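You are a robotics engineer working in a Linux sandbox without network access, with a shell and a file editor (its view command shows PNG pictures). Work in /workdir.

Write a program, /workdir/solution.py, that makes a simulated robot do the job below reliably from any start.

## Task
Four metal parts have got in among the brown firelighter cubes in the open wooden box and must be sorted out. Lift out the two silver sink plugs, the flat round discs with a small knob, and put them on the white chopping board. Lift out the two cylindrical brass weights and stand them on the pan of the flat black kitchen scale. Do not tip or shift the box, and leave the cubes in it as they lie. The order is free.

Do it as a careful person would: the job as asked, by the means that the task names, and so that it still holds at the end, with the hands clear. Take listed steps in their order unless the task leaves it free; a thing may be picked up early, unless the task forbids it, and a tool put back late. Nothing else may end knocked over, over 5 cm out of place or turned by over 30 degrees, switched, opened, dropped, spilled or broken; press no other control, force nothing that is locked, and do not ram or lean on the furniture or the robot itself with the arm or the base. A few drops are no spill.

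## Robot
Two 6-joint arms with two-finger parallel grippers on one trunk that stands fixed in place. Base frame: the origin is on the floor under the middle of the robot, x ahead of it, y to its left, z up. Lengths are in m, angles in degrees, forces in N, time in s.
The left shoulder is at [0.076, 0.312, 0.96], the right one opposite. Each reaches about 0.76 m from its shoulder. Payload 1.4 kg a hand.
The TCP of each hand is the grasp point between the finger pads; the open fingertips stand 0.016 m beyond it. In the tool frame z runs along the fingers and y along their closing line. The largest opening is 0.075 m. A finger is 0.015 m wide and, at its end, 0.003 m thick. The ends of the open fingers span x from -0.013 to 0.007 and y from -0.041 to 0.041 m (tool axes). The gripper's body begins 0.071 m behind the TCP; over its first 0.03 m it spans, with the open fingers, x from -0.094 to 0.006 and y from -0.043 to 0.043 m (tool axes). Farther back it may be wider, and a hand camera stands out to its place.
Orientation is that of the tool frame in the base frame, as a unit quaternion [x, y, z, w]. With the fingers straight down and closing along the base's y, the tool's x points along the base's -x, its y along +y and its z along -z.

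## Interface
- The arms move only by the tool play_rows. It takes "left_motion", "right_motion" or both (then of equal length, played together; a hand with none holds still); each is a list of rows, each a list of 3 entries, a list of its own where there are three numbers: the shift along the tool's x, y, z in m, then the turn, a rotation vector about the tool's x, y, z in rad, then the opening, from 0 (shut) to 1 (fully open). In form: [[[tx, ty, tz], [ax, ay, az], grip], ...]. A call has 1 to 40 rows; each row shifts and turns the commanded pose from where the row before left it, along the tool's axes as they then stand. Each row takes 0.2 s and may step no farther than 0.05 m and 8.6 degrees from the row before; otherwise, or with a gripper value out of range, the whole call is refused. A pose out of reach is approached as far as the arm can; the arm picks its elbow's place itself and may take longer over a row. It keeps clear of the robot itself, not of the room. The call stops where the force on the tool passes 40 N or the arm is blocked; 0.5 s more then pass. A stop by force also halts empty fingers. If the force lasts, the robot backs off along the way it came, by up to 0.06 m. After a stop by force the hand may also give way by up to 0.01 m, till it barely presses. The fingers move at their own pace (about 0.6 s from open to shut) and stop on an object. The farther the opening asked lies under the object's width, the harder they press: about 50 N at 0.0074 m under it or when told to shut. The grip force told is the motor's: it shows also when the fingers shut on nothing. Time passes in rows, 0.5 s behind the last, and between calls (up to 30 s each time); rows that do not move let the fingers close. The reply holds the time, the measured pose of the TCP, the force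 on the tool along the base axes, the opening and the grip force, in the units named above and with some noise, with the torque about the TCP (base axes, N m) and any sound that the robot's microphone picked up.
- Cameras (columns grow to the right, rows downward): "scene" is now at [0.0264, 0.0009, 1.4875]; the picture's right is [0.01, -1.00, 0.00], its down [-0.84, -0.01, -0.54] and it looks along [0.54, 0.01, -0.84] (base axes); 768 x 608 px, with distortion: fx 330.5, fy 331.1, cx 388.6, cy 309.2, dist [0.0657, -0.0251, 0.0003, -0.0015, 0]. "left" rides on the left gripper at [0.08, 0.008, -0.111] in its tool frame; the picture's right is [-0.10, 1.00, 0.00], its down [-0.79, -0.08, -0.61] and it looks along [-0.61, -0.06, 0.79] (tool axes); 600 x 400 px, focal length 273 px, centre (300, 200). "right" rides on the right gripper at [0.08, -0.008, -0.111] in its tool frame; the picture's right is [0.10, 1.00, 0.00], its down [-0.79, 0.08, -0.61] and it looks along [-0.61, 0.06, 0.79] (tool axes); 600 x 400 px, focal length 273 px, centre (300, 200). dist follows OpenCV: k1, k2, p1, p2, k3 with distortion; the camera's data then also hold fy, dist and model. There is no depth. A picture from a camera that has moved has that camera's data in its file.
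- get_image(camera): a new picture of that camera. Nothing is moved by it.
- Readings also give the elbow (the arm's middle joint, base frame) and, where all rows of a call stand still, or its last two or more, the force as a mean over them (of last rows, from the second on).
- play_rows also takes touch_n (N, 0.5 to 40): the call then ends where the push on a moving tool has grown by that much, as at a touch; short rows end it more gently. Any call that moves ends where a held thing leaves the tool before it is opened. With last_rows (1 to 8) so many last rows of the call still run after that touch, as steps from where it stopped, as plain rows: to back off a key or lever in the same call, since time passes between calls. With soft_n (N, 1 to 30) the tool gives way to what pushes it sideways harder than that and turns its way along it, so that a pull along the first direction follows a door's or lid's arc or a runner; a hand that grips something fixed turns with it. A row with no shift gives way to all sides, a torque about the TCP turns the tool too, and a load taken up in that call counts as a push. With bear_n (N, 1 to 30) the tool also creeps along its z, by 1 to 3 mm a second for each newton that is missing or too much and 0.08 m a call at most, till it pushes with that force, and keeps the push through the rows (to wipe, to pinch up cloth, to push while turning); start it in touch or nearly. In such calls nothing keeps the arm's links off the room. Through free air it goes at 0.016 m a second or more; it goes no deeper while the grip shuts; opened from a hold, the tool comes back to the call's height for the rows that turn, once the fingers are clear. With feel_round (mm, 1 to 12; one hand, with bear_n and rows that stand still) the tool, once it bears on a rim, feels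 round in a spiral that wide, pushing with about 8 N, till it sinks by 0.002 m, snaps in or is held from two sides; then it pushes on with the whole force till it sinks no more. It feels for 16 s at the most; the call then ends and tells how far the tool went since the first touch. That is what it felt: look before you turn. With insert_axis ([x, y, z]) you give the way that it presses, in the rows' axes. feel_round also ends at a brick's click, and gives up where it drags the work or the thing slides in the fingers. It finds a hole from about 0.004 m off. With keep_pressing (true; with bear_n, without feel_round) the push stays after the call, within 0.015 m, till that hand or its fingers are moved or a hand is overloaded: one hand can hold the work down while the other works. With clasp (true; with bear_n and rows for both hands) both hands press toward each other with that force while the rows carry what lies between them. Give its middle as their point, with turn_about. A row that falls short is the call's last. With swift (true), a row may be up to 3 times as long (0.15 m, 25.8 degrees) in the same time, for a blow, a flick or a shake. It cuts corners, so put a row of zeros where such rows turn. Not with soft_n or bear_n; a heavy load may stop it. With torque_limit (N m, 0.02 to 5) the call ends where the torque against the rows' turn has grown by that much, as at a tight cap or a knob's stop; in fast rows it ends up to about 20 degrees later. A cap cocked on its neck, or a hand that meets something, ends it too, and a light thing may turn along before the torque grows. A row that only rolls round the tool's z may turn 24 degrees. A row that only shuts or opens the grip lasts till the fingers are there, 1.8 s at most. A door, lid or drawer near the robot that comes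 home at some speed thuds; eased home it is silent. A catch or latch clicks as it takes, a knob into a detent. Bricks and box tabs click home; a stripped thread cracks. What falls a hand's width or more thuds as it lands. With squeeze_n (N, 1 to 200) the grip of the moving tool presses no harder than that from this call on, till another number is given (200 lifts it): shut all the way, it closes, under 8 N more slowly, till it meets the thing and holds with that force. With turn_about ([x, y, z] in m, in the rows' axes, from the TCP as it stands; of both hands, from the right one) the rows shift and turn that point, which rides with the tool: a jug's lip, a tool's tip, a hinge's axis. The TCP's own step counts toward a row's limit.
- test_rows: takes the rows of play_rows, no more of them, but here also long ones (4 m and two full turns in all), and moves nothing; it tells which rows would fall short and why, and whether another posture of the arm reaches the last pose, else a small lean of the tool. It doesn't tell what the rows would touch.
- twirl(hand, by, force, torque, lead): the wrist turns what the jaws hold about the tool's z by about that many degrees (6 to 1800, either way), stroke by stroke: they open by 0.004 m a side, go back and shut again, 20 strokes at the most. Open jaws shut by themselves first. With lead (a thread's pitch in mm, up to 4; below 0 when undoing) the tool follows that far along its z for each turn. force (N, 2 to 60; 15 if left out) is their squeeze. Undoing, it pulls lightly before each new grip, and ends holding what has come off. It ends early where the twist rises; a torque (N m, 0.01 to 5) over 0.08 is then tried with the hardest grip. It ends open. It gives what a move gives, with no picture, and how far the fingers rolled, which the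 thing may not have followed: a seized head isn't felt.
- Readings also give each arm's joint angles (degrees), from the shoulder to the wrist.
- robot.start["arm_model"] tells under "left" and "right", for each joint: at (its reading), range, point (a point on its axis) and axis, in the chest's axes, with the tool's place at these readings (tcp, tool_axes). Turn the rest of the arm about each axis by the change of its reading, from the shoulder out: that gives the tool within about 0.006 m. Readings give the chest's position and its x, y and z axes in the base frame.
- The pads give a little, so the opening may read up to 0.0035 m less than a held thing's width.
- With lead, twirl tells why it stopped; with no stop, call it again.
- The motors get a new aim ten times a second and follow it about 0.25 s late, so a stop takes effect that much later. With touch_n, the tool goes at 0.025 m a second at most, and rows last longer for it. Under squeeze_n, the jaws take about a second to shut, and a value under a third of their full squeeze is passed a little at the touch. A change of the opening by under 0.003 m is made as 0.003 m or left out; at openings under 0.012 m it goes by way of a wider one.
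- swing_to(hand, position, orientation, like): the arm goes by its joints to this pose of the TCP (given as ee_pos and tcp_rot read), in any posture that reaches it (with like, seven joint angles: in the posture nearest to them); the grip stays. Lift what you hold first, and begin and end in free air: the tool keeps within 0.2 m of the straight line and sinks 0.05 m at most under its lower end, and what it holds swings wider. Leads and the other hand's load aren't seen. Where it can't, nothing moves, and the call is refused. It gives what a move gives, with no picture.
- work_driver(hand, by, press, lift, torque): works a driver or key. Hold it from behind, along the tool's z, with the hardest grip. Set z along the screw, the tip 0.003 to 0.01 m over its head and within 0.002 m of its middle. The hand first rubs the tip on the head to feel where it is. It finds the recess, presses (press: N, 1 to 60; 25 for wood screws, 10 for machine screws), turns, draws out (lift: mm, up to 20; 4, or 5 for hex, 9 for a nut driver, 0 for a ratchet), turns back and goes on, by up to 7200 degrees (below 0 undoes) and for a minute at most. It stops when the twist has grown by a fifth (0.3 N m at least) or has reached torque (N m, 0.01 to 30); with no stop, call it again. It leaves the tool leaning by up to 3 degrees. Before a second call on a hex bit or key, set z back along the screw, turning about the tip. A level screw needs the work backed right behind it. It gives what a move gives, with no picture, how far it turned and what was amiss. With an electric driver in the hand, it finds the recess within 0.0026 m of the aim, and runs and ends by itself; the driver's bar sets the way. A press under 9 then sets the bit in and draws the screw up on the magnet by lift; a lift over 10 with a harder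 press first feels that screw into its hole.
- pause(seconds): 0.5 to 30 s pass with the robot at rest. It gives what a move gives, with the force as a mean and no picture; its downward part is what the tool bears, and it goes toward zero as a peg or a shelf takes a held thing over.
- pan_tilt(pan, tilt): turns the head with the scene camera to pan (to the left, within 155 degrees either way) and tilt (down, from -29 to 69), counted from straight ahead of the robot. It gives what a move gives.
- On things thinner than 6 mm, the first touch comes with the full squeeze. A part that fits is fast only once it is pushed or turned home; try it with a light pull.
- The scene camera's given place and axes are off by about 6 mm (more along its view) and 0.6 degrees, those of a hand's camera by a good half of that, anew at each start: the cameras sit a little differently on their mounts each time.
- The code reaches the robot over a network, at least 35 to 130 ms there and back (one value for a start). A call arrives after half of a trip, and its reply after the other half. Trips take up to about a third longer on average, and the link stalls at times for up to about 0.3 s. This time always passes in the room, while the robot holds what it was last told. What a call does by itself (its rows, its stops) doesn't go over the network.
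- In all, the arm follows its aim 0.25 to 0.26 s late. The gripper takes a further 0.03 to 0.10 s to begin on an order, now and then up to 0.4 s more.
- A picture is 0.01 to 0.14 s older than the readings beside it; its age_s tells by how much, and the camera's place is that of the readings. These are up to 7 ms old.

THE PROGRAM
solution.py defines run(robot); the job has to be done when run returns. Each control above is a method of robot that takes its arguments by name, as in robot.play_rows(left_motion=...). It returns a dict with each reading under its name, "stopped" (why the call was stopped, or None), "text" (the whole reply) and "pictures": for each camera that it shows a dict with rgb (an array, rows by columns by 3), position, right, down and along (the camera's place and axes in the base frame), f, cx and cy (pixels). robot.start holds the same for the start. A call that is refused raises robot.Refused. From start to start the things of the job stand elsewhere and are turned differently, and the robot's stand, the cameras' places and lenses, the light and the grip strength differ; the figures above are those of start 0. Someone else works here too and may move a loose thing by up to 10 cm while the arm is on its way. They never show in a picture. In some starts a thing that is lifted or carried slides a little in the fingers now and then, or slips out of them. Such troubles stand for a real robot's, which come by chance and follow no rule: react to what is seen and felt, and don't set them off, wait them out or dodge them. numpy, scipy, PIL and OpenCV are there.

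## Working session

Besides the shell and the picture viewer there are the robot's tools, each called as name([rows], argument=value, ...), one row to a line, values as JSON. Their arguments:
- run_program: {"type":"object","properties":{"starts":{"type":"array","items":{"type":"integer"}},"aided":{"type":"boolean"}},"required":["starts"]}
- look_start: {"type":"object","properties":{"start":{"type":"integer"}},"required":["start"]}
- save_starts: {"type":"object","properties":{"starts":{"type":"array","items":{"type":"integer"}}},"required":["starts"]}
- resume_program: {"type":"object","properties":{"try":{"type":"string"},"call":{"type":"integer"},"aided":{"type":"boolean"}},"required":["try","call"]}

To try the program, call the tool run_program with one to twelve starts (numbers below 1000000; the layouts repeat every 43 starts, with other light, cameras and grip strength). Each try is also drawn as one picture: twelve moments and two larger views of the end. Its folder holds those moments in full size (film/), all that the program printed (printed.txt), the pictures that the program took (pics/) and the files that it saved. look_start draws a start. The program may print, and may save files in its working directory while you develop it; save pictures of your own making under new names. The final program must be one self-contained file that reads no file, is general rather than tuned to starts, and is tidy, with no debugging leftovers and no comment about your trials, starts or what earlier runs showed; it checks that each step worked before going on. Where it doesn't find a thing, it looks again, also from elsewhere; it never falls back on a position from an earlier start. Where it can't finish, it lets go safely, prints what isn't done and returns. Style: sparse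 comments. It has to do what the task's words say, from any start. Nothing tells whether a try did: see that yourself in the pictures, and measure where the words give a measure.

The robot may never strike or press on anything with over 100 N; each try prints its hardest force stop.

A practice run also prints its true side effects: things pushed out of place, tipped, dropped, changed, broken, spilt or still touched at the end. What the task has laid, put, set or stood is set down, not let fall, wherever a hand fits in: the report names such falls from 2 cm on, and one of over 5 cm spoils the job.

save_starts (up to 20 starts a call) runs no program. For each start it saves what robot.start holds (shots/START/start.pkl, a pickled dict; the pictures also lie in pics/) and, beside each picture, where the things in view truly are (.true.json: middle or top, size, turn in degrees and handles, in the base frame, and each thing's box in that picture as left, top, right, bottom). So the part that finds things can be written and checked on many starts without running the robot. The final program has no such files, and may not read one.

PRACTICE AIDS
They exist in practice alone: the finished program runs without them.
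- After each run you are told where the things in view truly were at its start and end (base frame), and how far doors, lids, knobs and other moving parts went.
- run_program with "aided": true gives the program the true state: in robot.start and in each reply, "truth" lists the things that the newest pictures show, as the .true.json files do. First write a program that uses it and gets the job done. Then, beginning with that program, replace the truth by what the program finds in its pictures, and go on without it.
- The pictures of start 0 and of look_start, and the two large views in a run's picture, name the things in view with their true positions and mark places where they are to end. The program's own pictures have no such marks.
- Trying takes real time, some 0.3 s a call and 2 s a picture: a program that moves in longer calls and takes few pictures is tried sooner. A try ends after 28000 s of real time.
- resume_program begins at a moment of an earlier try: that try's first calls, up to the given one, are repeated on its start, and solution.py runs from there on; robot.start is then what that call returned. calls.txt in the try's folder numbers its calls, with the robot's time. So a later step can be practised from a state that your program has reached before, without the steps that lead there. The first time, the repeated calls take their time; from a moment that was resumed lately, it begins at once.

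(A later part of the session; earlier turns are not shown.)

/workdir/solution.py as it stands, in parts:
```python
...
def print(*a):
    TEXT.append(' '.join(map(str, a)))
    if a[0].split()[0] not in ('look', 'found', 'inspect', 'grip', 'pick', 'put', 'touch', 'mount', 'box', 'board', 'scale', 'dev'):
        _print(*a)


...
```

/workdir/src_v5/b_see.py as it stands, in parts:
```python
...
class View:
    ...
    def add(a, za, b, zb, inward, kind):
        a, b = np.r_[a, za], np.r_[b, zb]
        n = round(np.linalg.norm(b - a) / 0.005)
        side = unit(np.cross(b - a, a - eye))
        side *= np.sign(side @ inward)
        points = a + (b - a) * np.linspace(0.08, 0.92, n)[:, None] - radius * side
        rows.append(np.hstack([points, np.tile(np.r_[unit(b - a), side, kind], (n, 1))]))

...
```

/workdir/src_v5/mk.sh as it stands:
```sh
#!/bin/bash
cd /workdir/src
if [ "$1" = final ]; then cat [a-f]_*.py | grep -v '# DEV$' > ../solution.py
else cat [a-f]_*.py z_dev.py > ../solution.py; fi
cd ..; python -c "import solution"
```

```bash
cd /workdir; src/mk.sh final; rm -rf src_v6; cp -r src src_v6; cp solution.py src_v6/solution_final.py; grep -n "DEV\|LOG\|STEPS\|REPLIES\|slim" solution.py; awk 'length>120' solution.py; md5sum solution.py; python3 - <<'EOF'
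import ast,re
s=open('/workdir/solution.py').read(); t=ast.parse(s)
names=set()
for n in ast.walk(t):
    if isinstance(n,(ast.FunctionDef,ast.ClassDef)): names.add(n.name)
    elif isinstance(n,ast.Name) and isinstance(n.ctx,ast.Store): names.add(n.id)
    elif isinstance(n,ast.Attribute) and isinstance(n.ctx,ast.Store): names.add(n.attr)
    elif isinstance(n,ast.arg): names.add(n.arg)
    elif isinstance(n,ast.alias): names.add(n.asname or n.name)
print([n for n in names if len(re.findall(r'\b'+n+r'\b',s))<2])
EOF
grep -v '# DEV$' src/b_see.py; grep -v '# DEV$' src/c_parts.py
```

```text
a24dcaea89eca85fe5b4ff73acced794  solution.py
['run']
# ---------------------------------------------------------------- pictures

def sample(image, pixels):
    shape = pixels.shape[:-1]
    n = int(np.prod(shape))
    table = np.zeros((n // 1024 * 1024 + 1024, 2), np.float32)
    table[:n] = pixels.reshape(-1, 2).clip(-9, 9999)
    values = cv2.remap(image, table.reshape(-1, 1024, 2), None, cv2.INTER_LINEAR)
    return values.reshape((-1,) + image.shape[2:])[:n].reshape(shape + image.shape[2:])


def blur(image, sigma):
    return cv2.GaussianBlur(image, (0, 0), sigma)


class View:
    """An undistorted picture and its camera's pose."""

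    def __init__(self, picture):
        self.rgb = picture["rgb"].astype(np.float32)
        self.eye = np.array(picture["position"], float)
        u, _, vt = np.linalg.svd(np.array([picture[k] for k in ("right", "down", "along")], float).T)
        self.axes = u @ vt
        self.f, self.centre = picture["f"], np.array([picture["cx"], picture["cy"]], float)
        if "dist" in picture:
            ideal = np.array([[self.f, 0, self.centre[0]], [0, self.f, self.centre[1]], [0, 0, 1]])
            real = ideal.copy()
            real[1, 1] = picture.get("fy", self.f)
            maps = cv2.initUndistortRectifyMap(real, np.array(picture["dist"], float), None, ideal,
                                               self.rgb.shape[1::-1], cv2.CV_32FC1)
            self.rgb = cv2.remap(self.rgb, *maps, cv2.INTER_CUBIC).clip(0, 255)
        self.free = np.zeros(self.rgb.shape[:2], np.float32)
        self.free[2:-2, 2:-2] = 1
        r, g, b = cv2.split(blur(self.rgb, 0.8))
        brown = np.clip(((r - b) / (r + 20) - 0.2) / 0.3, 0, 1) * np.clip((r - g) / (0.08 * r + 3), 0, 1)
        vivid = 0.8 * float(np.percentile(np.r_[(r - b)[brown > 0.9], 40], 90))
        self.wood = brown * np.clip((r - b) / vivid, 0, 1)
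        self.light = np.log(blur(self.rgb, 0.6).mean(2) + 10)
        deep = blur(np.log((r + 8) / (b + 8)), 2)
        self.depth_of_colour = deep - np.median(np.r_[deep[brown > 0.9], 1]).astype(np.float32)
        self.tensors, self.fitted = {}, False

    def pixels(self, points):
        v = (points - self.eye) @ self.axes
        return self.centre + self.f * v[..., :2] / np.maximum(v[..., 2:], 1e-3)

    def normals(self, points, along):
        u = self.pixels(points)
        t = unit(self.pixels(points + 1e-4 * along) - u)
        return u, np.stack([-t[..., 1], t[..., 0]], -1)


# ---------------------------------------------------------------- box, board and scale

def search(feature, score, period):
    """Best Frame for a score made of a feature's means over rectangles, seen from above."""
    middle, yaws = np.array([0.6, 0.0]), np.arange(0, period, 4) * DEG
    for step, reach, slack in ((0.005, 0.9, 0.65), (0.0015, 0.27, 0.015)):
        g = np.arange(-round(reach / step), round(reach / step) + 1) * step
        plane = grid(g, g).reshape(len(g), len(g), 2)
        above = feature(middle + plane)
        allowed = (np.linalg.norm(plane, axis=2) < slack)
        best = (-np.inf, None)
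        for yaw in yaws:
            turn = cv2.getRotationMatrix2D((len(g) // 2, len(g) // 2), -yaw / DEG, 1)
            turned = cv2.warpAffine(above, turn, above.shape[:2])

            def mean(x, y, hx, hy):
                size = (2 * int(hy / step) + 1, 2 * int(hx / step) + 1)
                return np.roll(cv2.blur(turned, size), (-round(x / step), -round(y / step)), (0, 1))

            xy = middle + plane @ rz(yaw)[:2, :2].T
            values = np.where(allowed & (np.abs(xy[..., 0] - 0.6) < 0.35), score(mean), -np.inf)
            k = np.unravel_index(values.argmax(), values.shape)
            if values[k] > best[0]:
                best = (values[k], Frame(xy[k], yaw, values[k]))
        if best[1] is None:
            break
        middle, yaws = best[1].origin[:2], best[1].yaw + np.arange(-3, 3.1, 0.75) * DEG
    return best


def at_height(view, image, xy, z):
    return sample(image, view.pixels(np.dstack([xy, np.full(xy.shape[:2], z)])))


def side_steps(mean, half, band):
    """How much a feature rises into a rectangle across each of its sides."""
    hx, hy = half
    return np.array([mean(s * (hx - band), 0, band, hy) - mean(s * (hx + band), 0, band, hy) for s in (-1, 1)]
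                    + [mean(0, s * (hy - band), hx, band) - mean(0, s * (hy + band), hx, band) for s in (-1, 1)])


def find_box(view, camera_spread):
    """The box, and the turn and shift of the camera that its known shape asks for."""
    def feature(xy):
        return np.minimum(at_height(view, view.wood, xy, RIM), at_height(view, view.wood, xy, COUNTER))

    value, box = search(feature, lambda mean: mean(0, 0, *BOX) + side_steps(mean, BOX, 0.01).mean(0), 180)
    if value < 0.6:
        return None, None
    pivot = box.origin + RIM * UP
    A = np.eye(6)
    A[3:, :3] = np.cross(np.eye(3), pivot - view.eye).T
    box_spread = np.diag(np.array([1e-4, 1e-4, 5 * DEG, 0.03, 0.03, 1e-4]) ** 2)
    spread = A @ camera_spread @ A.T + box_spread
    x, _, share, _ = fit_box(view, box, pivot, spread, (6, 4, 3, 3))
    if share < 0.74:
        return None, None
    y = np.linalg.solve(spread, x)
    moved = box_spread @ y
    return Frame(pivot - moved[3:], box.yaw - moved[2], share), camera_spread @ A.T @ y


def find_board(view):
    white = np.log(blur(view.rgb, 0.7).min(2) + 25)

    def score(mean):
        steps = np.clip(side_steps(mean, BOARD, 0.008), -1, 1.5)
        return steps.mean(0) + steps.min(0) + mean(0, 0, *BOARD) - np.log(255)

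    value, board = search(lambda xy: at_height(view, white, xy, BOARD_TOP), score, 180)
    return board if value > 0.7 else None


def find_scale(view):
    pale = np.log(blur(view.rgb, 0.6)[..., 1:].min(2) + 20)

    def score(mean):
        pan = mean(*PAN_MIDDLE[:2], 0.04, 0.06)
        around = [mean(0, -0.062, 0.032, 0.007), mean(0, -0.106, 0.032, 0.004),
                  mean(0.039, -0.0855, 0.005, 0.013), mean(-0.039, -0.0855, 0.005, 0.013)]
        display = mean(0, -0.0855, 0.031, 0.013) - np.maximum(np.max(around, 0), pan)
        beside = np.maximum(mean(0, 0.077, 0.03, 0.005), mean(0, 0.103, 0.03, 0.005))
        logo = mean(0, 0.09, 0.022, 0.004) - np.maximum(beside, pan)
        return np.minimum(display, 2 * logo) + 0.5 * (display + logo)

    value, scale = search(lambda xy: at_height(view, pale, xy, SCALE_TOP), score, 360)
    return scale if value > 1.3 else None


FOOT, SKYLINE, LIP, CORNER = range(4)


def box_edges(box, eye):
    """Points on the box's visible rounded edges, with directions, wood sides and kinds."""
    eye, half, radius = box.local(eye), np.array([0.0746, 0.15]), 0.0028
    rows = []

    def add(a, za, b, zb, inward, kind):
        a, b = np.r_[a, za], np.r_[b, zb]
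        n = round(np.linalg.norm(b - a) / 0.005)
        side = unit(np.cross(b - a, a - eye))
        side *= np.sign(side @ inward)
        points = a + (b - a) * np.linspace(0.08, 0.92, n)[:, None] - radius * side
        rows.append(np.hstack([points, np.tile(np.r_[unit(b - a), side, kind], (n, 1))]))

    corners = np.array([[1, 1], [-1, 1], [-1, -1], [1, -1]])
    faces = (corners + np.roll(corners, -1, 0)) / 2
    beyond = faces @ eye[:2] - np.abs(faces) @ BOX
    outer, inner = half - radius, half - 0.0074 + radius
    low, high = COUNTER + radius - 0.0004, RIM - radius + 0.0003
    for i, face in enumerate(faces):
        a, b = corners[i], corners[(i + 1) % 4]
        if beyond[i] > 0:
            add(a * outer, low, b * outer, low, np.r_[-face, 1], FOOT)
        else:
            add(a * outer, high, b * outer, high, np.r_[-face, -1], SKYLINE)
        if beyond[i] > -WALL:
            add(a * inner, high, b * inner, high, np.r_[face, -1], LIP)
        if (beyond[i] > 0) != (beyond[i - 1] > 0):
            add(a * outer, COUNTER, a * outer, RIM, np.r_[-a, 0], CORNER)
    e = np.vstack(rows)
    return box.world(e[:, :3]), e[:, 3:6] @ box.axes.T, e[:, 6:9] @ box.axes.T, e[:, 9]


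def edges_in_view(view, box):
    points, along, inward, kinds = box_edges(box, view.eye)
    u, n = view.normals(points, along)
    n *= np.sign(((view.pixels(points + 1e-4 * inward) - u) * n).sum(1))[:, None]
    ahead = (points - view.eye) @ view.axes[:, 2] > 0.03
    return points[ahead], u[ahead], n[ahead], kinds[ahead]


def measure_edges(view, u, n, kinds, reach):
    """Offset along each normal to the likeliest box edge, and the trust in it."""
    s = np.arange(-reach - 4, reach + 4.01, 0.5)
    t = np.stack([-n[:, 1], n[:, 0]], 1)
    pixels = u[:, None, None] + s[:, None, None] * n[:, None, None] + np.array([[-2], [0], [2]]) * t[:, None, None]
    wood, colour, light, free = (sample(im, pixels).mean(2) for im in (view.wood, view.rgb, view.light, view.free))
    k = np.arange(8, len(s) - 8)

    def band(profile, first, last):
        return np.mean([profile[:, k + m] for m in range(first, last + 1)], 0)

    slope = np.linalg.norm(colour[:, 2:] - colour[:, :-2], axis=2)
    sharp = np.sqrt(slope[:, k - 1] / (np.linalg.norm(colour[:, k], axis=2) + 40))
    into_wood = np.clip(band(wood, 3, 8) - band(wood, -8, -3), 0, 1)
    onto_lip = np.clip(2 * (band(light, 2, 4) - band(light, -4, -2)), 0, 1) * band(wood, 2, 5)
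    value = np.where((kinds == LIP)[:, None], onto_lip, into_wood) * sharp
    value *= (band(free, -7, 7) > 0.99) * np.exp(-0.5 * (s[k] / reach) ** 2)
    window = k[value.argmax(1)][:, None] + np.arange(-4, 5)
    peak = np.take_along_axis(slope, window - 1, 1)
    peak = np.clip(peak - 0.5 * peak.max(1, keepdims=True), 0, None) + 1e-9
    top = value.max(1)
    return (s[window] * peak).sum(1) / peak.sum(1), np.clip(top / 0.15, 0, 1) * (top > 0.03)


def likely_turns(view, box, count):
    """Turns of the camera that lay the box's outline on the wood in the picture."""
    _, u, n, kinds = edges_in_view(view, box)
    u, n = u[kinds != LIP], n[kinds != LIP]
    rays = np.c_[(u - view.centre) / view.f, np.ones(len(u))]
    angles = np.arange(-8, 8.1, 0.8)
    turns = grid(angles, angles, np.arange(-6, 7, 3)) * DEG
    v = np.einsum("kji,nj->kni", Rotation.from_rotvec(turns).as_matrix(), rays)
    u = view.centre + view.f * v[..., :2] / v[..., 2:]
    wood = blur(view.wood, 2)
    free = sample(view.free, u + 5 * n) * sample(view.free, u - 5 * n)
    value = ((sample(wood, u + 5 * n) - sample(wood, u - 5 * n) - 0.1) * free).sum(1)
    for _ in range(count):
        best = turns[value.argmax()]
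        value[np.linalg.norm(turns - best, axis=1) < 2.9 * DEG] = -np.inf
        yield view.axes @ best


def fit_box(view, box, pivot, spread, reaches, start=np.zeros(6)):
    """Turn about the pivot and shift that fit the camera to the box; the view is left as it was.

    Also gives the fit's information matrix, and the share and number of edge points that agree.
    """
    eye, axes, prior, x = view.eye, view.axes, np.linalg.inv(spread), start

    def place():
        view.axes, view.eye = rot(x[:3]) @ axes, pivot + rot(x[:3]) @ (eye - pivot) + x[3:]

    for reach in reaches:
        place()
        points, u, n, kinds = edges_in_view(view, box)
        offset, trust = measure_edges(view, u, n, kinds, reach)
        target, seen = u + offset[:, None] * n, sample(view.free, u) > 0.99
        for _ in range(5):
            place()
            u = view.pixels(points)
            miss = ((target - u) * n).sum(1)
            depth = np.maximum((points - view.eye) @ view.axes[:, 2:], 0.02)
            g = np.c_[view.f * n, -((u - view.centre) * n).sum(1)] / depth @ view.axes.T
            J = -np.c_[np.cross(points - pivot - x[3:], g), g]
            weight = trust * np.where(kinds == FOOT, 0.4, 1) / (1 + (miss / (0.2 * reach)) ** 2) ** 2 / 4
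            information = J.T @ (weight[:, None] * J)
            x = x + np.linalg.solve(information + prior, J.T @ (weight * miss) - prior @ x)
    view.eye, view.axes = eye, axes
    agreeing = ((np.abs(miss) < 1.3) & (trust > 0.1)).sum()
    return x, information, agreeing / max(1, seen.sum()), agreeing


# ---------------------------------------------------------------- fingers and parts

FINGER_OUTLINE = np.array([[7.5, 41.2, 11], [7.5, 42, 1], [7.5, 44.3, -9], [7.5, 50, -25.5], [7.5, 59, -45.7],
                           [0.5, 37.5, 13], [-5.5, 37.5, 10], [-11, 37.5, 5.8], [-26, 37.5, -15]]) / 1000
FINGER_HULL = np.array([[7, -3, 20], [7, 8, 20], [-12, -3, 20], [-12, 8, 20],
                        [8, 36, -60], [8, -3, -60], [-80, -4, -60], [-80, 36, -60]]) / 1000
HAND_FOCAL, HAND_CENTRE, WIDEST = 272.9, np.array([300.0, 200.0]), 0.075


def hand_pixels(hand, points):
    eye, axes = camera_mount(hand)
    v = (points - eye) @ axes
    return HAND_CENTRE + HAND_FOCAL * v[..., :2] / np.maximum(v[..., 2:], 1e-3)


def free_of_fingers(hand, width):
    free = np.zeros((400, 600), np.float32)
    free[2:275, 2:-2] = 1
    for s in (-1, 1):
        u = hand_pixels(hand, (FINGER_HULL + [0, width / 2, 0]) * [1, s, 1])
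        cv2.fillConvexPoly(free, cv2.convexHull(u.round().astype(np.int32)), 0)
    return free


def fit_mount(hand, views):
    """How far the camera sits from its given place, from the outline of the open fingers."""
    slopes = []
    for view in views:
        grey = np.sqrt(blur(view.rgb.mean(2), 0.8) + 5)
        slopes.append(np.dstack([cv2.Sobel(grey, -1, 1, 0), cv2.Sobel(grey, -1, 0, 1)]) / 8)
    pieces = []
    for s in (-1, 1):
        for i in (0, 1, 2, 3, 5, 6, 7):
            a, b = FINGER_OUTLINE[i:i + 2] * [1, s, 1]
            t = hand_pixels(hand, b) - hand_pixels(hand, a)
            n = max(3, int(np.linalg.norm(t) / 3))
            outward = unit(np.array([t[1], -t[0]])) * np.sign(t[1]) * s * (1 if i < 4 else -1)
            rises = [slope @ outward.astype(np.float32) for slope in slopes]
            response = np.mean([np.tanh(np.maximum(r, -0.4 * r) / 0.8) for r in rises], 0)
            pieces.append((a + (b - a) * ((np.arange(n) + 0.5) / n)[:, None], response))
    shift = np.zeros(3)
    for span, n in (((0.009, 0.009, 0.024), 19), ((0.001, 0.001, 0.003), 9)):
        shifts = shift + grid(*[np.linspace(-a, a, n) for a in span]) @ camera_mount(hand)[1].T
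        value = sum(sample(r, hand_pixels(hand, p - shifts[:, None])).sum(1) for p, r in pieces)
        shift = shifts[value.argmax()]
    return shift


def in_sight(box, eye, points, margin=0.0):
    """Whether the box's walls leave the points open to the eye."""
    eye, points = box.local(eye), box.local(points)
    rise = np.maximum(eye[..., 2:] - points[..., 2:], 1e-6)
    at_rim = points + (eye - points) * np.clip((RIM - points[..., 2:]) / rise, 0, 1)
    inside = outside(points, BOX) < 0
    clear = np.all([outside(points + (at_rim - points) * t, BOX) > margin for t in (0.33, 0.67, 1)], 0)
    return np.where(inside, outside(at_rim, BOX - WALL) < -margin, clear) | (points[..., 2] > RIM)


def axes_along(axis, toward):
    """Right-handed axes whose z is the axis and whose x leans the given way."""
    x = unit(toward - axis * (toward * axis).sum(-1, keepdims=True))
    return np.stack([x, np.cross(axis, x), np.broadcast_to(axis, x.shape)], -1)


def depth_of(kind, axis):
    """How far a part reaches below the middle of its foot."""
    sin = np.sqrt(np.maximum(1 - axis[..., 2] ** 2, 0))
    return np.max([r * sin - z * axis[..., 2] for r, *ends in kind.profile for z in ends], 0)


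def circle(radius, z, count, phase=0.5):
    """Points round the z axis, each with its direction."""
    a = (np.arange(count) + phase) * 2 * np.pi / count
    return np.c_[radius * np.cos(a), radius * np.sin(a), z + 0 * a, -np.sin(a), np.cos(a), 0 * a]


@lru_cache
def outline_of(kind):
    """A part's edge points and their directions, x toward the eye, and which show from each elevation."""
    rows, rays = [], ry(np.arange(90, -91, -5) * DEG)[:, :, 0]
    for i, (radius, low, high) in enumerate(kind.profile):
        for z, s in () if i == 1 else ((low, -1), (high, 1)):
            ring = circle(radius, z, 10 + int(420 * radius))
            rows.append(np.c_[ring, s * (ring[:, 0] > 0) * (high - low < 0.01)])  # a thin part's faint edge
        rows += [[0, s * radius, z, 0, 0, 1, 0] for z in np.arange(low + 0.002, high - 0.001, 0.004) for s in (-1, 1)]
    rows, faint = np.split(np.vstack(rows), [6], 1)
    points = rows[:, None, :3] + rays[:, None, None] * np.arange(0.001, 0.08, 0.0005)[:, None]
    r, z = np.hypot(points[..., 0], points[..., 1]) + 2e-4, points[..., 2]
    hidden = np.any([(r < radius) & (z > low + 2e-4) & (z < high - 2e-4) for radius, low, high in kind.profile], (0, 3))
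    shows = ~hidden & (faint.T * rays[:, 2:] <= 0)
    if kind is PLUG:  # from below it shows a hollow with a hole in it
        hollow, below = np.vstack([circle(0.032, 0.0, 30), circle(0.0049, 0.007, 10)]), rays[:, 2:] < -0.05
        shows = np.c_[shows & ~(below & (rows[:, 2] < kind.shoulder)), below.repeat(len(hollow), 1)]
        rows = np.vstack([rows, hollow])
    return rows[:, :3], rows[:, 3:], shows / shows.sum(1, keepdims=True)


def edge_tensor(view, sigma):
    if sigma not in view.tensors:
        colour = np.log(blur(view.rgb, 0.6) + 14)
        gx, gy = (cv2.Sobel(colour, -1, *d) / 8 for d in ((1, 0), (0, 1)))
        view.tensors[sigma] = blur(np.dstack([(gx * gx).sum(2), (gx * gy).sum(2), (gy * gy).sum(2)]), sigma)
    return view.tensors[sigma]


def evidence(view, box, kind, feet, axis, sigma):
    """Summed agreement of the picture with a part in each pose, and the weight of what shows."""
    offsets, directions, shows = outline_of(kind)
    ray = unit(view.eye - feet)
    axes = np.swapaxes(axes_along(axis, ray), 1, 2)
    points, directions = feet[:, None] + offsets @ axes, directions @ axes
    u, n = view.normals(points, directions)
    xx, xy, yy = np.moveaxis(sample(edge_tensor(view, sigma), u), -1, 0)
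    across = np.maximum(xx * n[..., 0] ** 2 + 2 * xy * n[..., 0] * n[..., 1] + yy * n[..., 1] ** 2, 0)
    across, along = np.sqrt(across), np.sqrt(np.maximum(xx + yy - across, 0))
    elevation = np.arcsin((ray * axis).sum(1).clip(-1, 1))
    weight = shows[np.round(elevation / (5 * DEG)).astype(int) + 18] * sample(view.free, u)
    weight *= in_sight(box, view.eye, points, 0.002) * np.sqrt(1.001 - (directions @ ray[..., None])[..., 0] ** 2)
    weight *= np.minimum(1, 0.2 / np.linalg.norm(view.eye - feet, axis=1))[:, None]
    votes = weight * (across - along) / (across + along + 0.03)
    one_sided = np.abs((votes * (n @ [1, 1j]) ** 2).sum(1))
    total, weight = votes.sum(1) - 0.7 * one_sided, weight.sum(1)
    if kind is not PLUG:  # brass is of a deeper colour than the box, the cubes of a paler one
        body = feet + axis * kind.shoulder / 2
        paler = np.clip(0.1 - sample(view.depth_of_colour, view.pixels(body)), 0, 0.4)
        total -= 0.25 * weight * paler * (outside(box.local(body), BOX) < 0)
    return total, weight


def match(views, box, kind, feet, axis=UP, sigma=0.7):
    values = []
    for rows in np.array_split(np.c_[feet, np.broadcast_to(axis, feet.shape)], len(feet) // 500 + 1):
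        total, weight = sum((np.array(evidence(view, box, kind, rows[:, :3], rows[:, 3:], sigma)) for view in views),
                            np.zeros((2, len(rows))))
        values.append(total / (weight + 0.2 + 0.08 * len(views)))
    return np.concatenate(values)


def find_upright(views, box, kind, feet):
    value = match(views, box, kind, feet)
    g = np.arange(-4, 5) * 0.0005
    feet = feet[value.argmax()] + grid(g, g, [0])
    value = match(views, box, kind, feet)
    return value.max(), feet[value.argmax()], UP


def into_wall(box, kind, feet, axis):
    """How deep a part's body would reach into the box's wall."""
    ring, middle = circle(kind.radius, 0.0, 12)[:, :3], feet + axis * kind.shoulder / 2
    points = middle[:, None] + ring @ np.swapaxes(axes_along(axis, np.array([0.6, 0.8, 0.01])), 1, 2)
    side = np.sign(outside(box.local(middle), BOX - WALL / 2))[:, None]
    return np.minimum(WALL / 2 - side * outside(box.local(points), BOX - WALL / 2), RIM - points[..., 2]).max(1)


def find_fallen(views, box, kind, places, hint=np.zeros(3)):
    """The best pose of a part that lies anyhow above one of the places; an axis like the hint is favoured."""
    rng, n, rests = np.random.default_rng(0), 6000 + 8 * len(places), np.array(kind.rests) * DEG
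    tilts = np.where(rng.random(n) < 0.6, rng.choice(rests[1:], n), np.arccos(rng.uniform(-1, 1, n)))
    axis = (rz(rng.uniform(0, 2 * np.pi, n)) @ ry(tilts))[:, :, 2]
    poses = np.c_[places[rng.integers(len(places), size=n)], rng.exponential(0.003, n), axis]
    for keep, sigma, spread in ((1000, 2.5, 1), (500, 2.5, 1), (250, 1.6, 0.7), (120, 1.6, 0.5),
                                (60, 0.7, 0.4), (30, 0.7, 0.3), (15, 0.7, 0.15), (1, 0.7, 0)):
        poses[:, 3], poses[:, 4:] = poses[:, 3].clip(0, 0.03), unit(poses[:, 4:])
        lift, axis = poses[:, 3], poses[:, 4:]
        feet = poses[:, :3] - axis * [1, 1, 0] * kind.height / 2 + (lift + depth_of(kind, axis))[:, None] * UP
        odd = np.abs(np.arccos(axis[:, 2:]) - rests).min(1) / (20 * DEG) + lift / 0.015
        value = match(views, box, kind, feet, axis, sigma) - 0.04 * np.minimum(odd, 1)
        value -= 15 * np.maximum(into_wall(box, kind, feet, axis) - 0.004, 0)
        best = np.argsort(-value - 0.1 * np.maximum(axis @ hint, 0) ** 2)[:keep]
        noise = rng.normal(0, spread, (6 * keep, 7)) * [0.003, 0.003, 0, 0.003, 0.15, 0.15, 0.15]
        poses = np.vstack([poses[best], np.tile(poses[best], (6, 1)) + noise])
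    return value[best[0]], feet[best[0]], axis[best[0]]


def changed_places(before, after):
    """Places on the counter where two pictures of a resting camera differ most."""
    change = np.abs(np.log(blur(after.rgb, 1) + 20) - np.log(blur(before.rgb, 1) + 20)).max(2)
    _, _, _, middles = cv2.connectedComponentsWithStats((blur(np.minimum(change, 0.6), 2.5) > 0.38).astype(np.uint8))
    rays = np.c_[(middles[1:] - after.centre) / after.f, np.ones(len(middles) - 1)] @ after.axes.T
    return after.eye + rays * (COUNTER + 0.02 - after.eye[2]) / np.minimum(rays[:, 2:], -0.01)
```

run_program(starts=[244,245,246,247,248,249,250,251,252,253,254,255])

```text
start 244: the program ran to its end; ended at 459 s after 362 calls; force stops 0; side effects: none; picture: runs/056_start244/film.png
truly, at the start (base frame, m): plug middle [0.5, 0.328, 0.93], turned 90.0 degrees; chopping board top [0.633, -0.139, 0.919], turned 83.0 degrees; plug middle [0.54, 0.132, 0.93], turned 90.0 degrees; two hundred gram weight middle [0.52, 0.2, 0.94], turned 90.0 degrees; kitchen scale pan top [0.71, 0.212, 0.928], turned 180.0 degrees; hundred gram weight middle [0.52, 0.26, 0.935], turned 90.0 degrees; chopping board middle [0.633, -0.139, 0.914], turned 80.0 degrees; firelighter cube middle [0.565, 0.33, 0.926], turned 90.0 degrees; kindling box middle [0.52, 0.23, 0.945], turned -180.0 degrees; firelighter cube middle [0.565, 0.26, 0.926], turned 90.0 degrees
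truly, at the end (base frame, m): plug middle [0.539, -0.064, 0.932], turned 51.0 degrees; chopping board top [0.633, -0.139, 0.919], turned 83.0 degrees; plug middle [0.498, -0.169, 0.932], turned 55.0 degrees; two hundred gram weight middle [0.685, 0.184, 0.951], turned 67.0 degrees; kitchen scale pan top [0.71, 0.212, 0.928], turned -180.0 degrees; hundred gram weight middle [0.686, 0.242, 0.946], turned 81.0 degrees; firelighter cube middle [0.475, 0.2, 0.926], turned 90.0 degrees; firelighter cube middle [0.565, 0.33, 0.926], turned 90.0 degrees; kindling box middle [0.52, 0.23, 0.945], turned 180.0 degrees; firelighter cube middle [0.565, 0.26, 0.926], turned 90.0 degrees; kitchen scale tare button middle [0.655, 0.316, 0.929], slid to -0.0 (shut 0.0, open 0.002)
truly, parts that move: kitchen scale tare button slides from 0 (shut) to 2 (open) mm: -0 at the start, -0 to -0 on the way, -0 at the end; island chest top drawer slides from 0 (shut) to 440 (open) mm: 0 at the start, 0 to 0 on the way, 0 at the end; island chest second drawer slides from 0 (shut) to 440 (open) mm: 0 at the start, 0 to 0 on the way, 0 at the end; island chest third drawer slides from 0 (shut) to 440 (open) mm: 0 at the start, 0 to 0 on the way, 0 at the end
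The plug has to be tried again: it is not in the fingers.

start 245: the program ran to its end; ended at 488 s after 369 calls; force stops 0; side effects: none; picture: runs/056_start245/film.png
truly, at the start (base frame, m): plug middle [0.47, 0.239, 0.93], turned 90.0 degrees; chopping board top [0.632, -0.251, 0.919], turned 27.0 degrees; plug middle [0.51, 0.043, 0.93], turned 90.0 degrees; two hundred gram weight middle [0.49, 0.111, 0.94], turned 90.0 degrees; kitchen scale pan top [0.68, 0.123, 0.928], turned -180.0 degrees; hundred gram weight middle [0.49, 0.171, 0.935], turned 90.0 degrees; firelighter cube middle [0.445, 0.111, 0.926], turned 90.0 degrees; firelighter cube middle [0.535, 0.241, 0.926], turned 90.0 degrees; kindling box middle [0.49, 0.141, 0.945], turned -180.0 degrees; firelighter cube middle [0.535, 0.171, 0.926], turned 90.0 degrees; kitchen scale tare button middle [0.625, 0.227, 0.929], slid to -0.0 (shut 0.0, open 0.002); kitchen scale middle [0.68, 0.141, 0.919], turned -180.0 degrees
truly, at the end (base frame, m): plug middle [0.645, -0.127, 0.932], turned 80.0 degrees; chopping board top [0.632, -0.251, 0.919], turned 27.0 degrees; plug middle [0.545, -0.171, 0.932], turned 119.0 degrees; two hundred gram weight middle [0.652, 0.09, 0.951], turned 71.0 degrees; kitchen scale pan top [0.68, 0.123, 0.928], turned -180.0 degrees; hundred gram weight middle [0.655, 0.152, 0.946], turned 77.0 degrees; firelighter cube middle [0.535, 0.241, 0.926], turned 90.0 degrees; kindling box middle [0.49, 0.141, 0.945], turned -180.0 degrees; firelighter cube middle [0.445, 0.111, 0.926], turned 90.0 degrees; firelighter cube middle [0.535, 0.171, 0.926], turned 90.0 degrees; chopping board middle [0.632, -0.251, 0.914], turned 24.0 degrees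; kitchen scale tare button middle [0.625, 0.227, 0.929], slid to -0.0 (shut 0.0, open 0.002)
truly, parts that move: kitchen scale tare button slides from 0 (shut) to 2 (open) mm: -0 at the start, -0 to -0 on the way, -0 at the end; island chest top drawer slides from 0 (shut) to 440 (open) mm: 0 at the start, 0 to 0 on the way, 0 at the end

start 246: the program ran to its end; ended at 463 s after 358 calls; force stops 0; side effects: none; picture: runs/056_start246/film.png
truly, at the start (base frame, m): plug middle [0.47, 0.238, 0.93], turned 90.0 degrees; chopping board top [0.613, -0.169, 0.919], turned 94.0 degrees; plug middle [0.51, 0.042, 0.93], turned 90.0 degrees; two hundred gram weight middle [0.49, 0.11, 0.94], turned 90.0 degrees; kitchen scale pan top [0.68, 0.122, 0.928], turned -180.0 degrees; hundred gram weight middle [0.49, 0.17, 0.935], turned 90.0 degrees; firelighter cube middle [0.535, 0.24, 0.926], turned 90.0 degrees; kindling box middle [0.49, 0.14, 0.945], turned -180.0 degrees; firelighter cube middle [0.535, 0.17, 0.926], turned 90.0 degrees; kitchen scale tare button middle [0.625, 0.226, 0.929], slid to -0.0 (shut 0.0, open 0.002); kitchen scale middle [0.68, 0.14, 0.919], turned -180.0 degrees
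truly, at the end (base frame, m): plug middle [0.614, -0.11, 0.932], turned 74.0 degrees; chopping board top [0.613, -0.169, 0.919], turned 94.0 degrees; plug middle [0.503, -0.114, 0.932], turned 76.0 degrees; two hundred gram weight middle [0.649, 0.091, 0.951], turned 78.0 degrees; kitchen scale pan top [0.68, 0.122, 0.928], turned -180.0 degrees; hundred gram weight middle [0.646, 0.149, 0.946], turned 84.0 degrees; firelighter cube middle [0.535, 0.24, 0.926], turned 90.0 degrees; kindling box middle [0.49, 0.14, 0.945], turned 180.0 degrees; firelighter cube middle [0.445, 0.11, 0.926], turned 90.0 degrees; firelighter cube middle [0.535, 0.17, 0.926], turned 90.0 degrees; kitchen scale tare button middle [0.625, 0.226, 0.929], slid to -0.0 (shut 0.0, open 0.002)
truly, parts that move: kitchen scale tare button slides from 0 (shut) to 2 (open) mm: -0 at the start, -0 to -0 on the way, -0 at the end; island chest top drawer slides from 0 (shut) to 440 (open) mm: 0 at the start, 0 to 0 on the way, 0 at the end

start 247: the program ran to its end; ended at 404 s after 305 calls; force stops 0; side effects: none; picture: runs/056_start247/film.png
truly, at the start (base frame, m): plug middle [0.393, 0.178, 0.93], turned 90.0 degrees; chopping board top [0.586, -0.283, 0.919], turned -79.0 degrees; plug middle [0.433, -0.018, 0.93], turned 90.0 degrees; two hundred gram weight middle [0.413, 0.05, 0.94], turned 90.0 degrees; kitchen scale pan top [0.603, 0.062, 0.928], turned 180.0 degrees; hundred gram weight middle [0.413, 0.11, 0.935], turned 90.0 degrees; firelighter cube middle [0.458, 0.18, 0.926], turned 90.0 degrees; kindling box middle [0.413, 0.08, 0.945], turned -180.0 degrees; firelighter cube middle [0.458, 0.11, 0.926], turned 90.0 degrees; firelighter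 cube middle [0.368, 0.05, 0.926], turned 90.0 degrees; kitchen scale tare button middle [0.548, 0.166, 0.929], slid to -0.0 (shut 0.0, open 0.002); kitchen scale middle [0.603, 0.08, 0.919], turned 180.0 degrees; chopping board middle [0.586, -0.283, 0.914], turned -82.0 degrees
truly, at the end (base frame, m): plug middle [0.584, -0.282, 0.932], turned -1.0 degrees; chopping board top [0.586, -0.283, 0.919], turned -79.0 degrees; plug middle [0.474, -0.241, 0.932], turned 44.0 degrees; two hundred gram weight middle [0.574, 0.027, 0.951], turned 90.0 degrees; kitchen scale pan top [0.603, 0.062, 0.928], turned -180.0 degrees; hundred gram weight middle [0.576, 0.087, 0.946], turned 96.0 degrees; firelighter cube middle [0.458, 0.18, 0.926], turned 90.0 degrees; chopping board middle [0.586, -0.283, 0.914], turned -82.0 degrees; firelighter cube middle [0.458, 0.11, 0.926], turned 90.0 degrees; kitchen scale tare button middle [0.548, 0.166, 0.929], slid to -0.0 (shut 0.0, open 0.002); kindling box middle [0.413, 0.08, 0.945], turned -180.0 degrees; firelighter cube middle [0.368, 0.05, 0.926], turned 90.0 degrees
truly, parts that move: kitchen scale tare button slides from 0 (shut) to 2 (open) mm: -0 at the start, -0 to -0 on the way, -0 at the end; island chest top drawer slides from 0 (shut) to 440 (open) mm: 0 at the start, 0 to 0 on the way, 0 at the end

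start 248: the program ran to its end; ended at 465 s after 376 calls; force stops 0; side effects: none; picture: runs/056_start248/film.png
truly, at the start (base frame, m): plug middle [0.47, 0.212, 0.93], turned 90.0 degrees; chopping board top [0.69, -0.234, 0.919], turned 96.0 degrees; plug middle [0.51, 0.016, 0.93], turned 90.0 degrees; two hundred gram weight middle [0.49, 0.084, 0.94], turned 90.0 degrees; kitchen scale pan top [0.68, 0.096, 0.928], turned 180.0 degrees; hundred gram weight middle [0.49, 0.144, 0.935], turned 90.0 degrees; firelighter cube middle [0.535, 0.214, 0.926], turned 90.0 degrees; kindling box middle [0.49, 0.114, 0.945], turned -180.0 degrees; firelighter cube middle [0.535, 0.144, 0.926], turned 90.0 degrees; kitchen scale tare button middle [0.625, 0.2, 0.929], slid to -0.0 (shut 0.0, open 0.002); kitchen scale middle [0.68, 0.114, 0.919], turned 180.0 degrees
truly, at the end (base frame, m): plug middle [0.691, -0.175, 0.932], turned 61.0 degrees; chopping board top [0.69, -0.234, 0.919], turned 96.0 degrees; plug middle [0.59, -0.182, 0.932], turned 116.0 degrees; two hundred gram weight middle [0.658, 0.063, 0.951], turned 79.0 degrees; kitchen scale pan top [0.68, 0.096, 0.928], turned -180.0 degrees; hundred gram weight middle [0.655, 0.125, 0.946], turned 70.0 degrees; firelighter cube middle [0.535, 0.214, 0.926], turned 90.0 degrees; kindling box middle [0.49, 0.114, 0.945], turned -180.0 degrees; firelighter cube middle [0.535, 0.144, 0.926], turned 90.0 degrees; firelighter cube middle [0.445, 0.084, 0.926], turned 90.0 degrees
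truly, parts that move: kitchen scale tare button slides from 0 (shut) to 2 (open) mm: -0 at the start, -0 to -0 on the way, -0 at the end; island chest top drawer slides from 0 (shut) to 440 (open) mm: 0 at the start, 0 to 0 on the way, 0 at the end

start 249: the program ran to its end; ended at 473 s after 284 calls; force stops 0; side effects: none; picture: runs/056_start249/film.png
truly, at the start (base frame, m): plug middle [0.735, 0.153, 0.93], turned 45.0 degrees; chopping board top [0.565, -0.299, 0.919], turned 59.0 degrees; plug middle [0.624, -0.013, 0.93], turned 45.0 degrees; two hundred gram weight middle [0.658, 0.049, 0.94], turned 45.0 degrees; kitchen scale pan top [0.801, -0.077, 0.928], turned 135.0 degrees; hundred gram weight middle [0.701, 0.091, 0.935], turned 45.0 degrees; chopping board middle [0.565, -0.299, 0.914], turned 56.0 degrees; firelighter cube middle [0.626, 0.081, 0.926], turned 45.0 degrees; kindling box middle [0.68, 0.07, 0.945], turned 135.0 degrees; island chest top drawer middle [0.632, -0.231, 0.785], slid to 0.0 (shut 0.0, open 0.44); firelighter cube middle [0.733, 0.059, 0.926], turned 45.0 degrees; firelighter cube middle [0.782, 0.109, 0.926], turned 45.0 degrees; island chest second drawer middle [0.632, -0.231, 0.655], slid to 0.0 (shut 0.0, open 0.44)
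truly, at the end (base frame, m): plug middle [0.735, 0.153, 0.93], turned 45.0 degrees; chopping board top [0.565, -0.299, 0.919], turned 59.0 degrees; plug middle [0.512, -0.194, 0.932], turned 50.0 degrees; two hundred gram weight middle [0.658, 0.049, 0.94], turned 45.0 degrees; kitchen scale pan top [0.801, -0.077, 0.928], turned 135.0 degrees; hundred gram weight middle [0.746, -0.079, 0.946], turned 37.0 degrees; chopping board middle [0.565, -0.299, 0.914], turned 56.0 degrees
truly, parts that move: island chest top drawer slides from 0 (shut) to 440 (open) mm: 0 at the start, 0 to 0 on the way, 0 at the end; island chest second drawer slides from 0 (shut) to 440 (open) mm: 0 at the start, 0 to 0 on the way, 0 at the end; kitchen scale tare button slides from 0 (shut) to 2 (open) mm: -0 at the start, -0 to -0 on the way, -0 at the end; island chest third drawer slides from 0 (shut) to 440 (open) mm: 0 at the start, 0 to 0 on the way, 0 at the end
Not done: a plug is not on the board.
Not done: a large weight is not on the scale.

start 250: the program ran to its end; ended at 484 s after 381 calls; force stops 0; side effects: none; picture: runs/056_start250/film.png
truly, at the start (base frame, m): plug middle [0.47, 0.171, 0.93], turned 90.0 degrees; chopping board top [0.675, -0.242, 0.919], turned 90.0 degrees; plug middle [0.51, -0.025, 0.93], turned 90.0 degrees; two hundred gram weight middle [0.49, 0.043, 0.94], turned 90.0 degrees; kitchen scale pan top [0.68, 0.055, 0.928], turned -180.0 degrees; hundred gram weight middle [0.49, 0.103, 0.935], turned 90.0 degrees; chopping board middle [0.675, -0.242, 0.914], turned 87.0 degrees; island chest top drawer middle [0.61, -0.116, 0.785], slid to 0.0 (shut 0.0, open 0.44); firelighter cube middle [0.535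, 0.173, 0.926], turned 90.0 degrees; island chest second drawer middle [0.61, -0.116, 0.655], slid to 0.0 (shut 0.0, open 0.44)
truly, at the end (base frame, m): plug middle [0.572, -0.179, 0.932], turned 84.0 degrees; chopping board top [0.675, -0.242, 0.919], turned 90.0 degrees; plug middle [0.566, -0.288, 0.932], turned 100.0 degrees; two hundred gram weight middle [0.652, 0.023, 0.951], turned 70.0 degrees; kitchen scale pan top [0.68, 0.055, 0.928], turned -180.0 degrees; hundred gram weight middle [0.651, 0.083, 0.946], turned 71.0 degrees; firelighter cube middle [0.535, 0.173, 0.926], turned 90.0 degrees
truly, parts that move: island chest top drawer slides from 0 (shut) to 440 (open) mm: 0 at the start, 0 to 0 on the way, 0 at the end; island chest second drawer slides from 0 (shut) to 440 (open) mm: 0 at the start, 0 to 0 on the way, 0 at the end; kitchen scale tare button slides from 0 (shut) to 2 (open) mm: -0 at the start, -0 to -0 on the way, -0 at the end

start 251: the program ran to its end; ended at 482 s after 358 calls; force stops 0; side effects: none; picture: runs/056_start251/film.png
truly, at the start (base frame, m): plug middle [0.391, 0.228, 0.93], turned 90.0 degrees; chopping board top [0.708, -0.217, 0.919], turned 178.0 degrees; plug middle [0.431, 0.032, 0.93], turned 90.0 degrees; two hundred gram weight middle [0.411, 0.1, 0.94], turned 90.0 degrees; kitchen scale pan top [0.601, 0.112, 0.928], turned 180.0 degrees; hundred gram weight middle [0.411, 0.16, 0.935], turned 90.0 degrees; firelighter cube middle [0.456, 0.23, 0.926], turned 90.0 degrees; chopping board middle [0.708, -0.217, 0.914], turned 175.0 degrees; island chest top drawer middle [0.61, -0.116, 0.785], slid to 0.0 (shut 0.0, open 0.44); kindling box middle [0.411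, 0.13, 0.945], turned -180.0 degrees; firelighter cube middle [0.456, 0.16, 0.926], turned 90.0 degrees; firelighter cube middle [0.366, 0.1, 0.926], turned 90.0 degrees; kitchen scale tare button middle [0.546, 0.216, 0.929], slid to -0.0 (shut 0.0, open 0.002); island chest second drawer middle [0.61, -0.116, 0.655], slid to 0.0 (shut 0.0, open 0.44)
truly, at the end (base frame, m): plug middle [0.651, -0.209, 0.932], turned -14.0 degrees; chopping board top [0.708, -0.217, 0.919], turned 178.0 degrees; plug middle [0.639, -0.313, 0.932], turned 1.0 degrees; two hundred gram weight middle [0.571, 0.084, 0.951], turned 96.0 degrees; kitchen scale pan top [0.601, 0.112, 0.928], turned -180.0 degrees; hundred gram weight middle [0.573, 0.142, 0.946], turned 95.0 degrees; firelighter cube middle [0.456, 0.23, 0.926], turned 90.0 degrees; firelighter cube middle [0.456, 0.16, 0.926], turned 90.0 degrees; kindling box middle [0.411, 0.13, 0.945], turned 180.0 degrees; kitchen scale tare button middle [0.546, 0.216, 0.929], slid to -0.0 (shut 0.0, open 0.002); firelighter cube middle [0.366, 0.1, 0.926], turned 90.0 degrees
truly, parts that move: island chest top drawer slides from 0 (shut) to 440 (open) mm: 0 at the start, 0 to 0 on the way, 0 at the end; kitchen scale tare button slides from 0 (shut) to 2 (open) mm: -0 at the start, -0 to -0 on the way, -0 at the end; island chest second drawer slides from 0 (shut) to 440 (open) mm: 0 at the start, 0 to 0 on the way, 0 at the end

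start 252: the program ran to its end; ended at 487 s after 376 calls; force stops 0; side effects: none; picture: runs/056_start252/film.png
truly, at the start (base frame, m): plug middle [0.388, 0.228, 0.93], turned 90.0 degrees; chopping board top [0.712, -0.212, 0.919], turned -87.0 degrees; plug middle [0.428, 0.032, 0.93], turned 90.0 degrees; two hundred gram weight middle [0.408, 0.1, 0.94], turned 90.0 degrees; kitchen scale pan top [0.598, 0.112, 0.928], turned -180.0 degrees; hundred gram weight middle [0.408, 0.16, 0.935], turned 90.0 degrees; firelighter cube middle [0.453, 0.23, 0.926], turned 90.0 degrees; firelighter cube middle [0.453, 0.16, 0.926], turned 90.0 degrees; kindling box middle [0.408, 0.13, 0.945], turned -180.0 degrees; island chest top drawer middle [0.61, -0.116, 0.785], slid to 0.0 (shut 0.0, open 0.44); chopping board middle [0.712, -0.212, 0.914], turned -90.0 degrees; firelighter cube middle [0.363, 0.1, 0.926], turned 90.0 degrees; kitchen scale tare button middle [0.543, 0.216, 0.929], slid to -0.0 (shut 0.0, open 0.002); island chest second drawer middle [0.61, -0.116, 0.655], slid to 0.0 (shut 0.0, open 0.44)
truly, at the end (base frame, m): plug middle [0.6, -0.151, 0.932], turned -2.0 degrees; chopping board top [0.712, -0.212, 0.919], turned -87.0 degrees; plug middle [0.595, -0.26, 0.932], turned 17.0 degrees; two hundred gram weight middle [0.569, 0.081, 0.951], turned 96.0 degrees; kitchen scale pan top [0.598, 0.112, 0.928], turned -180.0 degrees; hundred gram weight middle [0.57, 0.142, 0.946], turned 95.0 degrees; firelighter cube middle [0.453, 0.23, 0.926], turned 90.0 degrees; firelighter cube middle [0.453, 0.16, 0.926], turned 90.0 degrees; kindling box middle [0.408, 0.13, 0.945], turned 180.0 degrees; kitchen scale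 tare button middle [0.543, 0.216, 0.929], slid to -0.0 (shut 0.0, open 0.002); firelighter cube middle [0.363, 0.1, 0.926], turned 90.0 degrees
truly, parts that move: island chest top drawer slides from 0 (shut) to 440 (open) mm: 0 at the start, 0 to 0 on the way, 0 at the end; kitchen scale tare button slides from 0 (shut) to 2 (open) mm: -0 at the start, -0 to -0 on the way, -0 at the end; island chest second drawer slides from 0 (shut) to 440 (open) mm: 0 at the start, 0 to 0 on the way, 0 at the end

start 253: the program ran to its end; ended at 478 s after 367 calls; force stops 0; side effects: none; picture: runs/056_start253/film.png
truly, at the start (base frame, m): plug middle [0.446, 0.178, 0.93], turned 90.0 degrees; chopping board top [0.665, -0.242, 0.919], turned 90.0 degrees; plug middle [0.486, -0.018, 0.93], turned 90.0 degrees; two hundred gram weight middle [0.466, 0.05, 0.94], turned 90.0 degrees; kitchen scale pan top [0.656, 0.062, 0.928], turned 180.0 degrees; hundred gram weight middle [0.466, 0.11, 0.935], turned 90.0 degrees; firelighter cube middle [0.511, 0.18, 0.926], turned 90.0 degrees; kindling box middle [0.466, 0.08, 0.945], turned -180.0 degrees; firelighter cube middle [0.421, 0.05, 0.926], turned 90.0 degrees; firelighter cube middle [0.511, 0.11, 0.926], turned 90.0 degrees; kitchen scale tare button middle [0.601, 0.166, 0.929], slid to -0.0 (shut 0.0, open 0.002); chopping board middle [0.665, -0.242, 0.914], turned 87.0 degrees; island chest top drawer middle [0.66, -0.166, 0.785], slid to 0.0 (shut 0.0, open 0.44); kitchen scale middle [0.656, 0.08, 0.919], turned 180.0 degrees; island chest second drawer middle [0.66, -0.166, 0.655], slid to 0.0 (shut 0.0, open 0.44)
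truly, at the end (base frame, m): plug middle [0.564, -0.178, 0.932], turned -18.0 degrees; chopping board top [0.665, -0.242, 0.919], turned 90.0 degrees; plug middle [0.558, -0.281, 0.932], turned 25.0 degrees; two hundred gram weight middle [0.631, 0.031, 0.951], turned 71.0 degrees; kitchen scale pan top [0.656, 0.062, 0.928], turned -180.0 degrees; hundred gram weight middle [0.628, 0.091, 0.946], turned 78.0 degrees; firelighter cube middle [0.511, 0.18, 0.926], turned 90.0 degrees; kindling box middle [0.466, 0.08, 0.945], turned -180.0 degrees; firelighter cube middle [0.511, 0.11, 0.926], turned 90.0 degrees
truly, parts that move: kitchen scale tare button slides from 0 (shut) to 2 (open) mm: -0 at the start, -0 to -0 on the way, -0 at the end; island chest top drawer slides from 0 (shut) to 440 (open) mm: 0 at the start, 0 to 0 on the way, 0 at the end; island chest second drawer slides from 0 (shut) to 440 (open) mm: 0 at the start, 0 to 0 on the way, 0 at the end

start 254: the program ran to its end; ended at 825 s after 555 calls; force stops 0; side effects: none; picture: runs/056_start254/film.png
truly, at the start (base frame, m): plug middle [0.47, 0.312, 0.93], turned 90.0 degrees; chopping board top [0.717, -0.17, 0.919], turned 158.0 degrees; plug middle [0.51, 0.116, 0.93], turned 90.0 degrees; two hundred gram weight middle [0.49, 0.184, 0.94], turned 90.0 degrees; kitchen scale pan top [0.68, 0.196, 0.928], turned 180.0 degrees; hundred gram weight middle [0.49, 0.244, 0.935], turned 90.0 degrees; firelighter cube middle [0.535, 0.314, 0.926], turned 90.0 degrees; kindling box middle [0.49, 0.214, 0.945], turned -180.0 degrees; firelighter cube middle [0.535, 0.244, 0.926], turned 90.0 degrees
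truly, at the end (base frame, m): plug middle [0.669, -0.146, 0.932], turned 21.0 degrees; chopping board top [0.717, -0.17, 0.919], turned 158.0 degrees; plug middle [0.62, -0.241, 0.932], turned 48.0 degrees; two hundred gram weight middle [0.653, 0.226, 0.951], turned 98.0 degrees; kitchen scale pan top [0.68, 0.196, 0.928], turned -180.0 degrees; hundred gram weight middle [0.65, 0.165, 0.946], turned 78.0 degrees; firelighter cube middle [0.535, 0.314, 0.926], turned 90.0 degrees; firelighter cube middle [0.445, 0.184, 0.926], turned 90.0 degrees; kindling box middle [0.49, 0.214, 0.945], turned -180.0 degrees; firelighter cube middle [0.535, 0.244, 0.926], turned 90.0 degrees; kitchen scale tare button middle [0.625, 0.3, 0.929], slid to -0.0 (shut 0.0, open 0.002)
truly, parts that move: kitchen scale tare button slides from 0 (shut) to 2 (open) mm: -0 at the start, -0 to -0 on the way, -0 at the end; island chest top drawer slides from 0 (shut) to 440 (open) mm: 0 at the start, 0 to 0 on the way, 0 at the end
The small weight has to be tried again: it is not in the fingers.

start 255: the program ran to its end; ended at 863 s after 556 calls; force stops 0; side effects: none; picture: runs/056_start255/film.png
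truly, at the start (base frame, m): plug middle [0.412, 0.178, 0.93], turned 90.0 degrees; chopping board top [0.603, -0.261, 0.919], turned 88.0 degrees; plug middle [0.452, -0.018, 0.93], turned 90.0 degrees; two hundred gram weight middle [0.432, 0.05, 0.94], turned 90.0 degrees; kitchen scale pan top [0.622, 0.062, 0.928], turned -180.0 degrees; hundred gram weight middle [0.432, 0.11, 0.935], turned 90.0 degrees; firelighter cube middle [0.477, 0.18, 0.926], turned 90.0 degrees; kindling box middle [0.432, 0.08, 0.945], turned -180.0 degrees; firelighter cube middle [0.477, 0.11, 0.926], turned 90.0 degrees; firelighter cube middle [0.387, 0.05, 0.926], turned 90.0 degrees; kitchen scale tare button middle [0.567, 0.166, 0.929], slid to -0.0 (shut 0.0, open 0.002); chopping board middle [0.603, -0.261, 0.914], turned 85.0 degrees; kitchen scale middle [0.622, 0.08, 0.919], turned -180.0 degrees; island chest second drawer middle [0.66, -0.166, 0.655], slid to 0.0 (shut 0.0, open 0.44)
truly, at the end (base frame, m): plug middle [0.61, -0.204, 0.932], turned 10.0 degrees; chopping board top [0.603, -0.261, 0.919], turned 88.0 degrees; plug middle [0.492, -0.307, 0.932], turned 32.0 degrees; two hundred gram weight middle [0.633, 0.041, 0.951], turned -8.0 degrees; kitchen scale pan top [0.622, 0.062, 0.928], turned -180.0 degrees; hundred gram weight middle [0.594, 0.092, 0.946], turned 52.0 degrees; firelighter cube middle [0.477, 0.18, 0.926], turned 90.0 degrees; firelighter cube middle [0.478, 0.13, 0.926], turned 67.0 degrees; chopping board middle [0.603, -0.261, 0.914], turned 85.0 degrees; kindling box middle [0.432, 0.08, 0.945], turned 180.0 degrees; kitchen scale tare button middle [0.567, 0.166, 0.929], slid to -0.0 (shut 0.0, open 0.002); firelighter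 cube middle [0.387, 0.055, 0.926], turned 90.0 degrees
truly, parts that move: kitchen scale tare button slides from 0 (shut) to 2 (open) mm: -0 at the start, -0 to -0 on the way, -0 at the end; island chest second drawer slides from 0 (shut) to 440 (open) mm: 0 at the start, 0 to 0 on the way, 0 at the end
The small weight has to be tried again: it is not in the fingers.
The large weight has to be tried again: the left arm stopped: stopped in row 7 (left hand): the held thing left the tool; the commanded pose is now the measured one.
```

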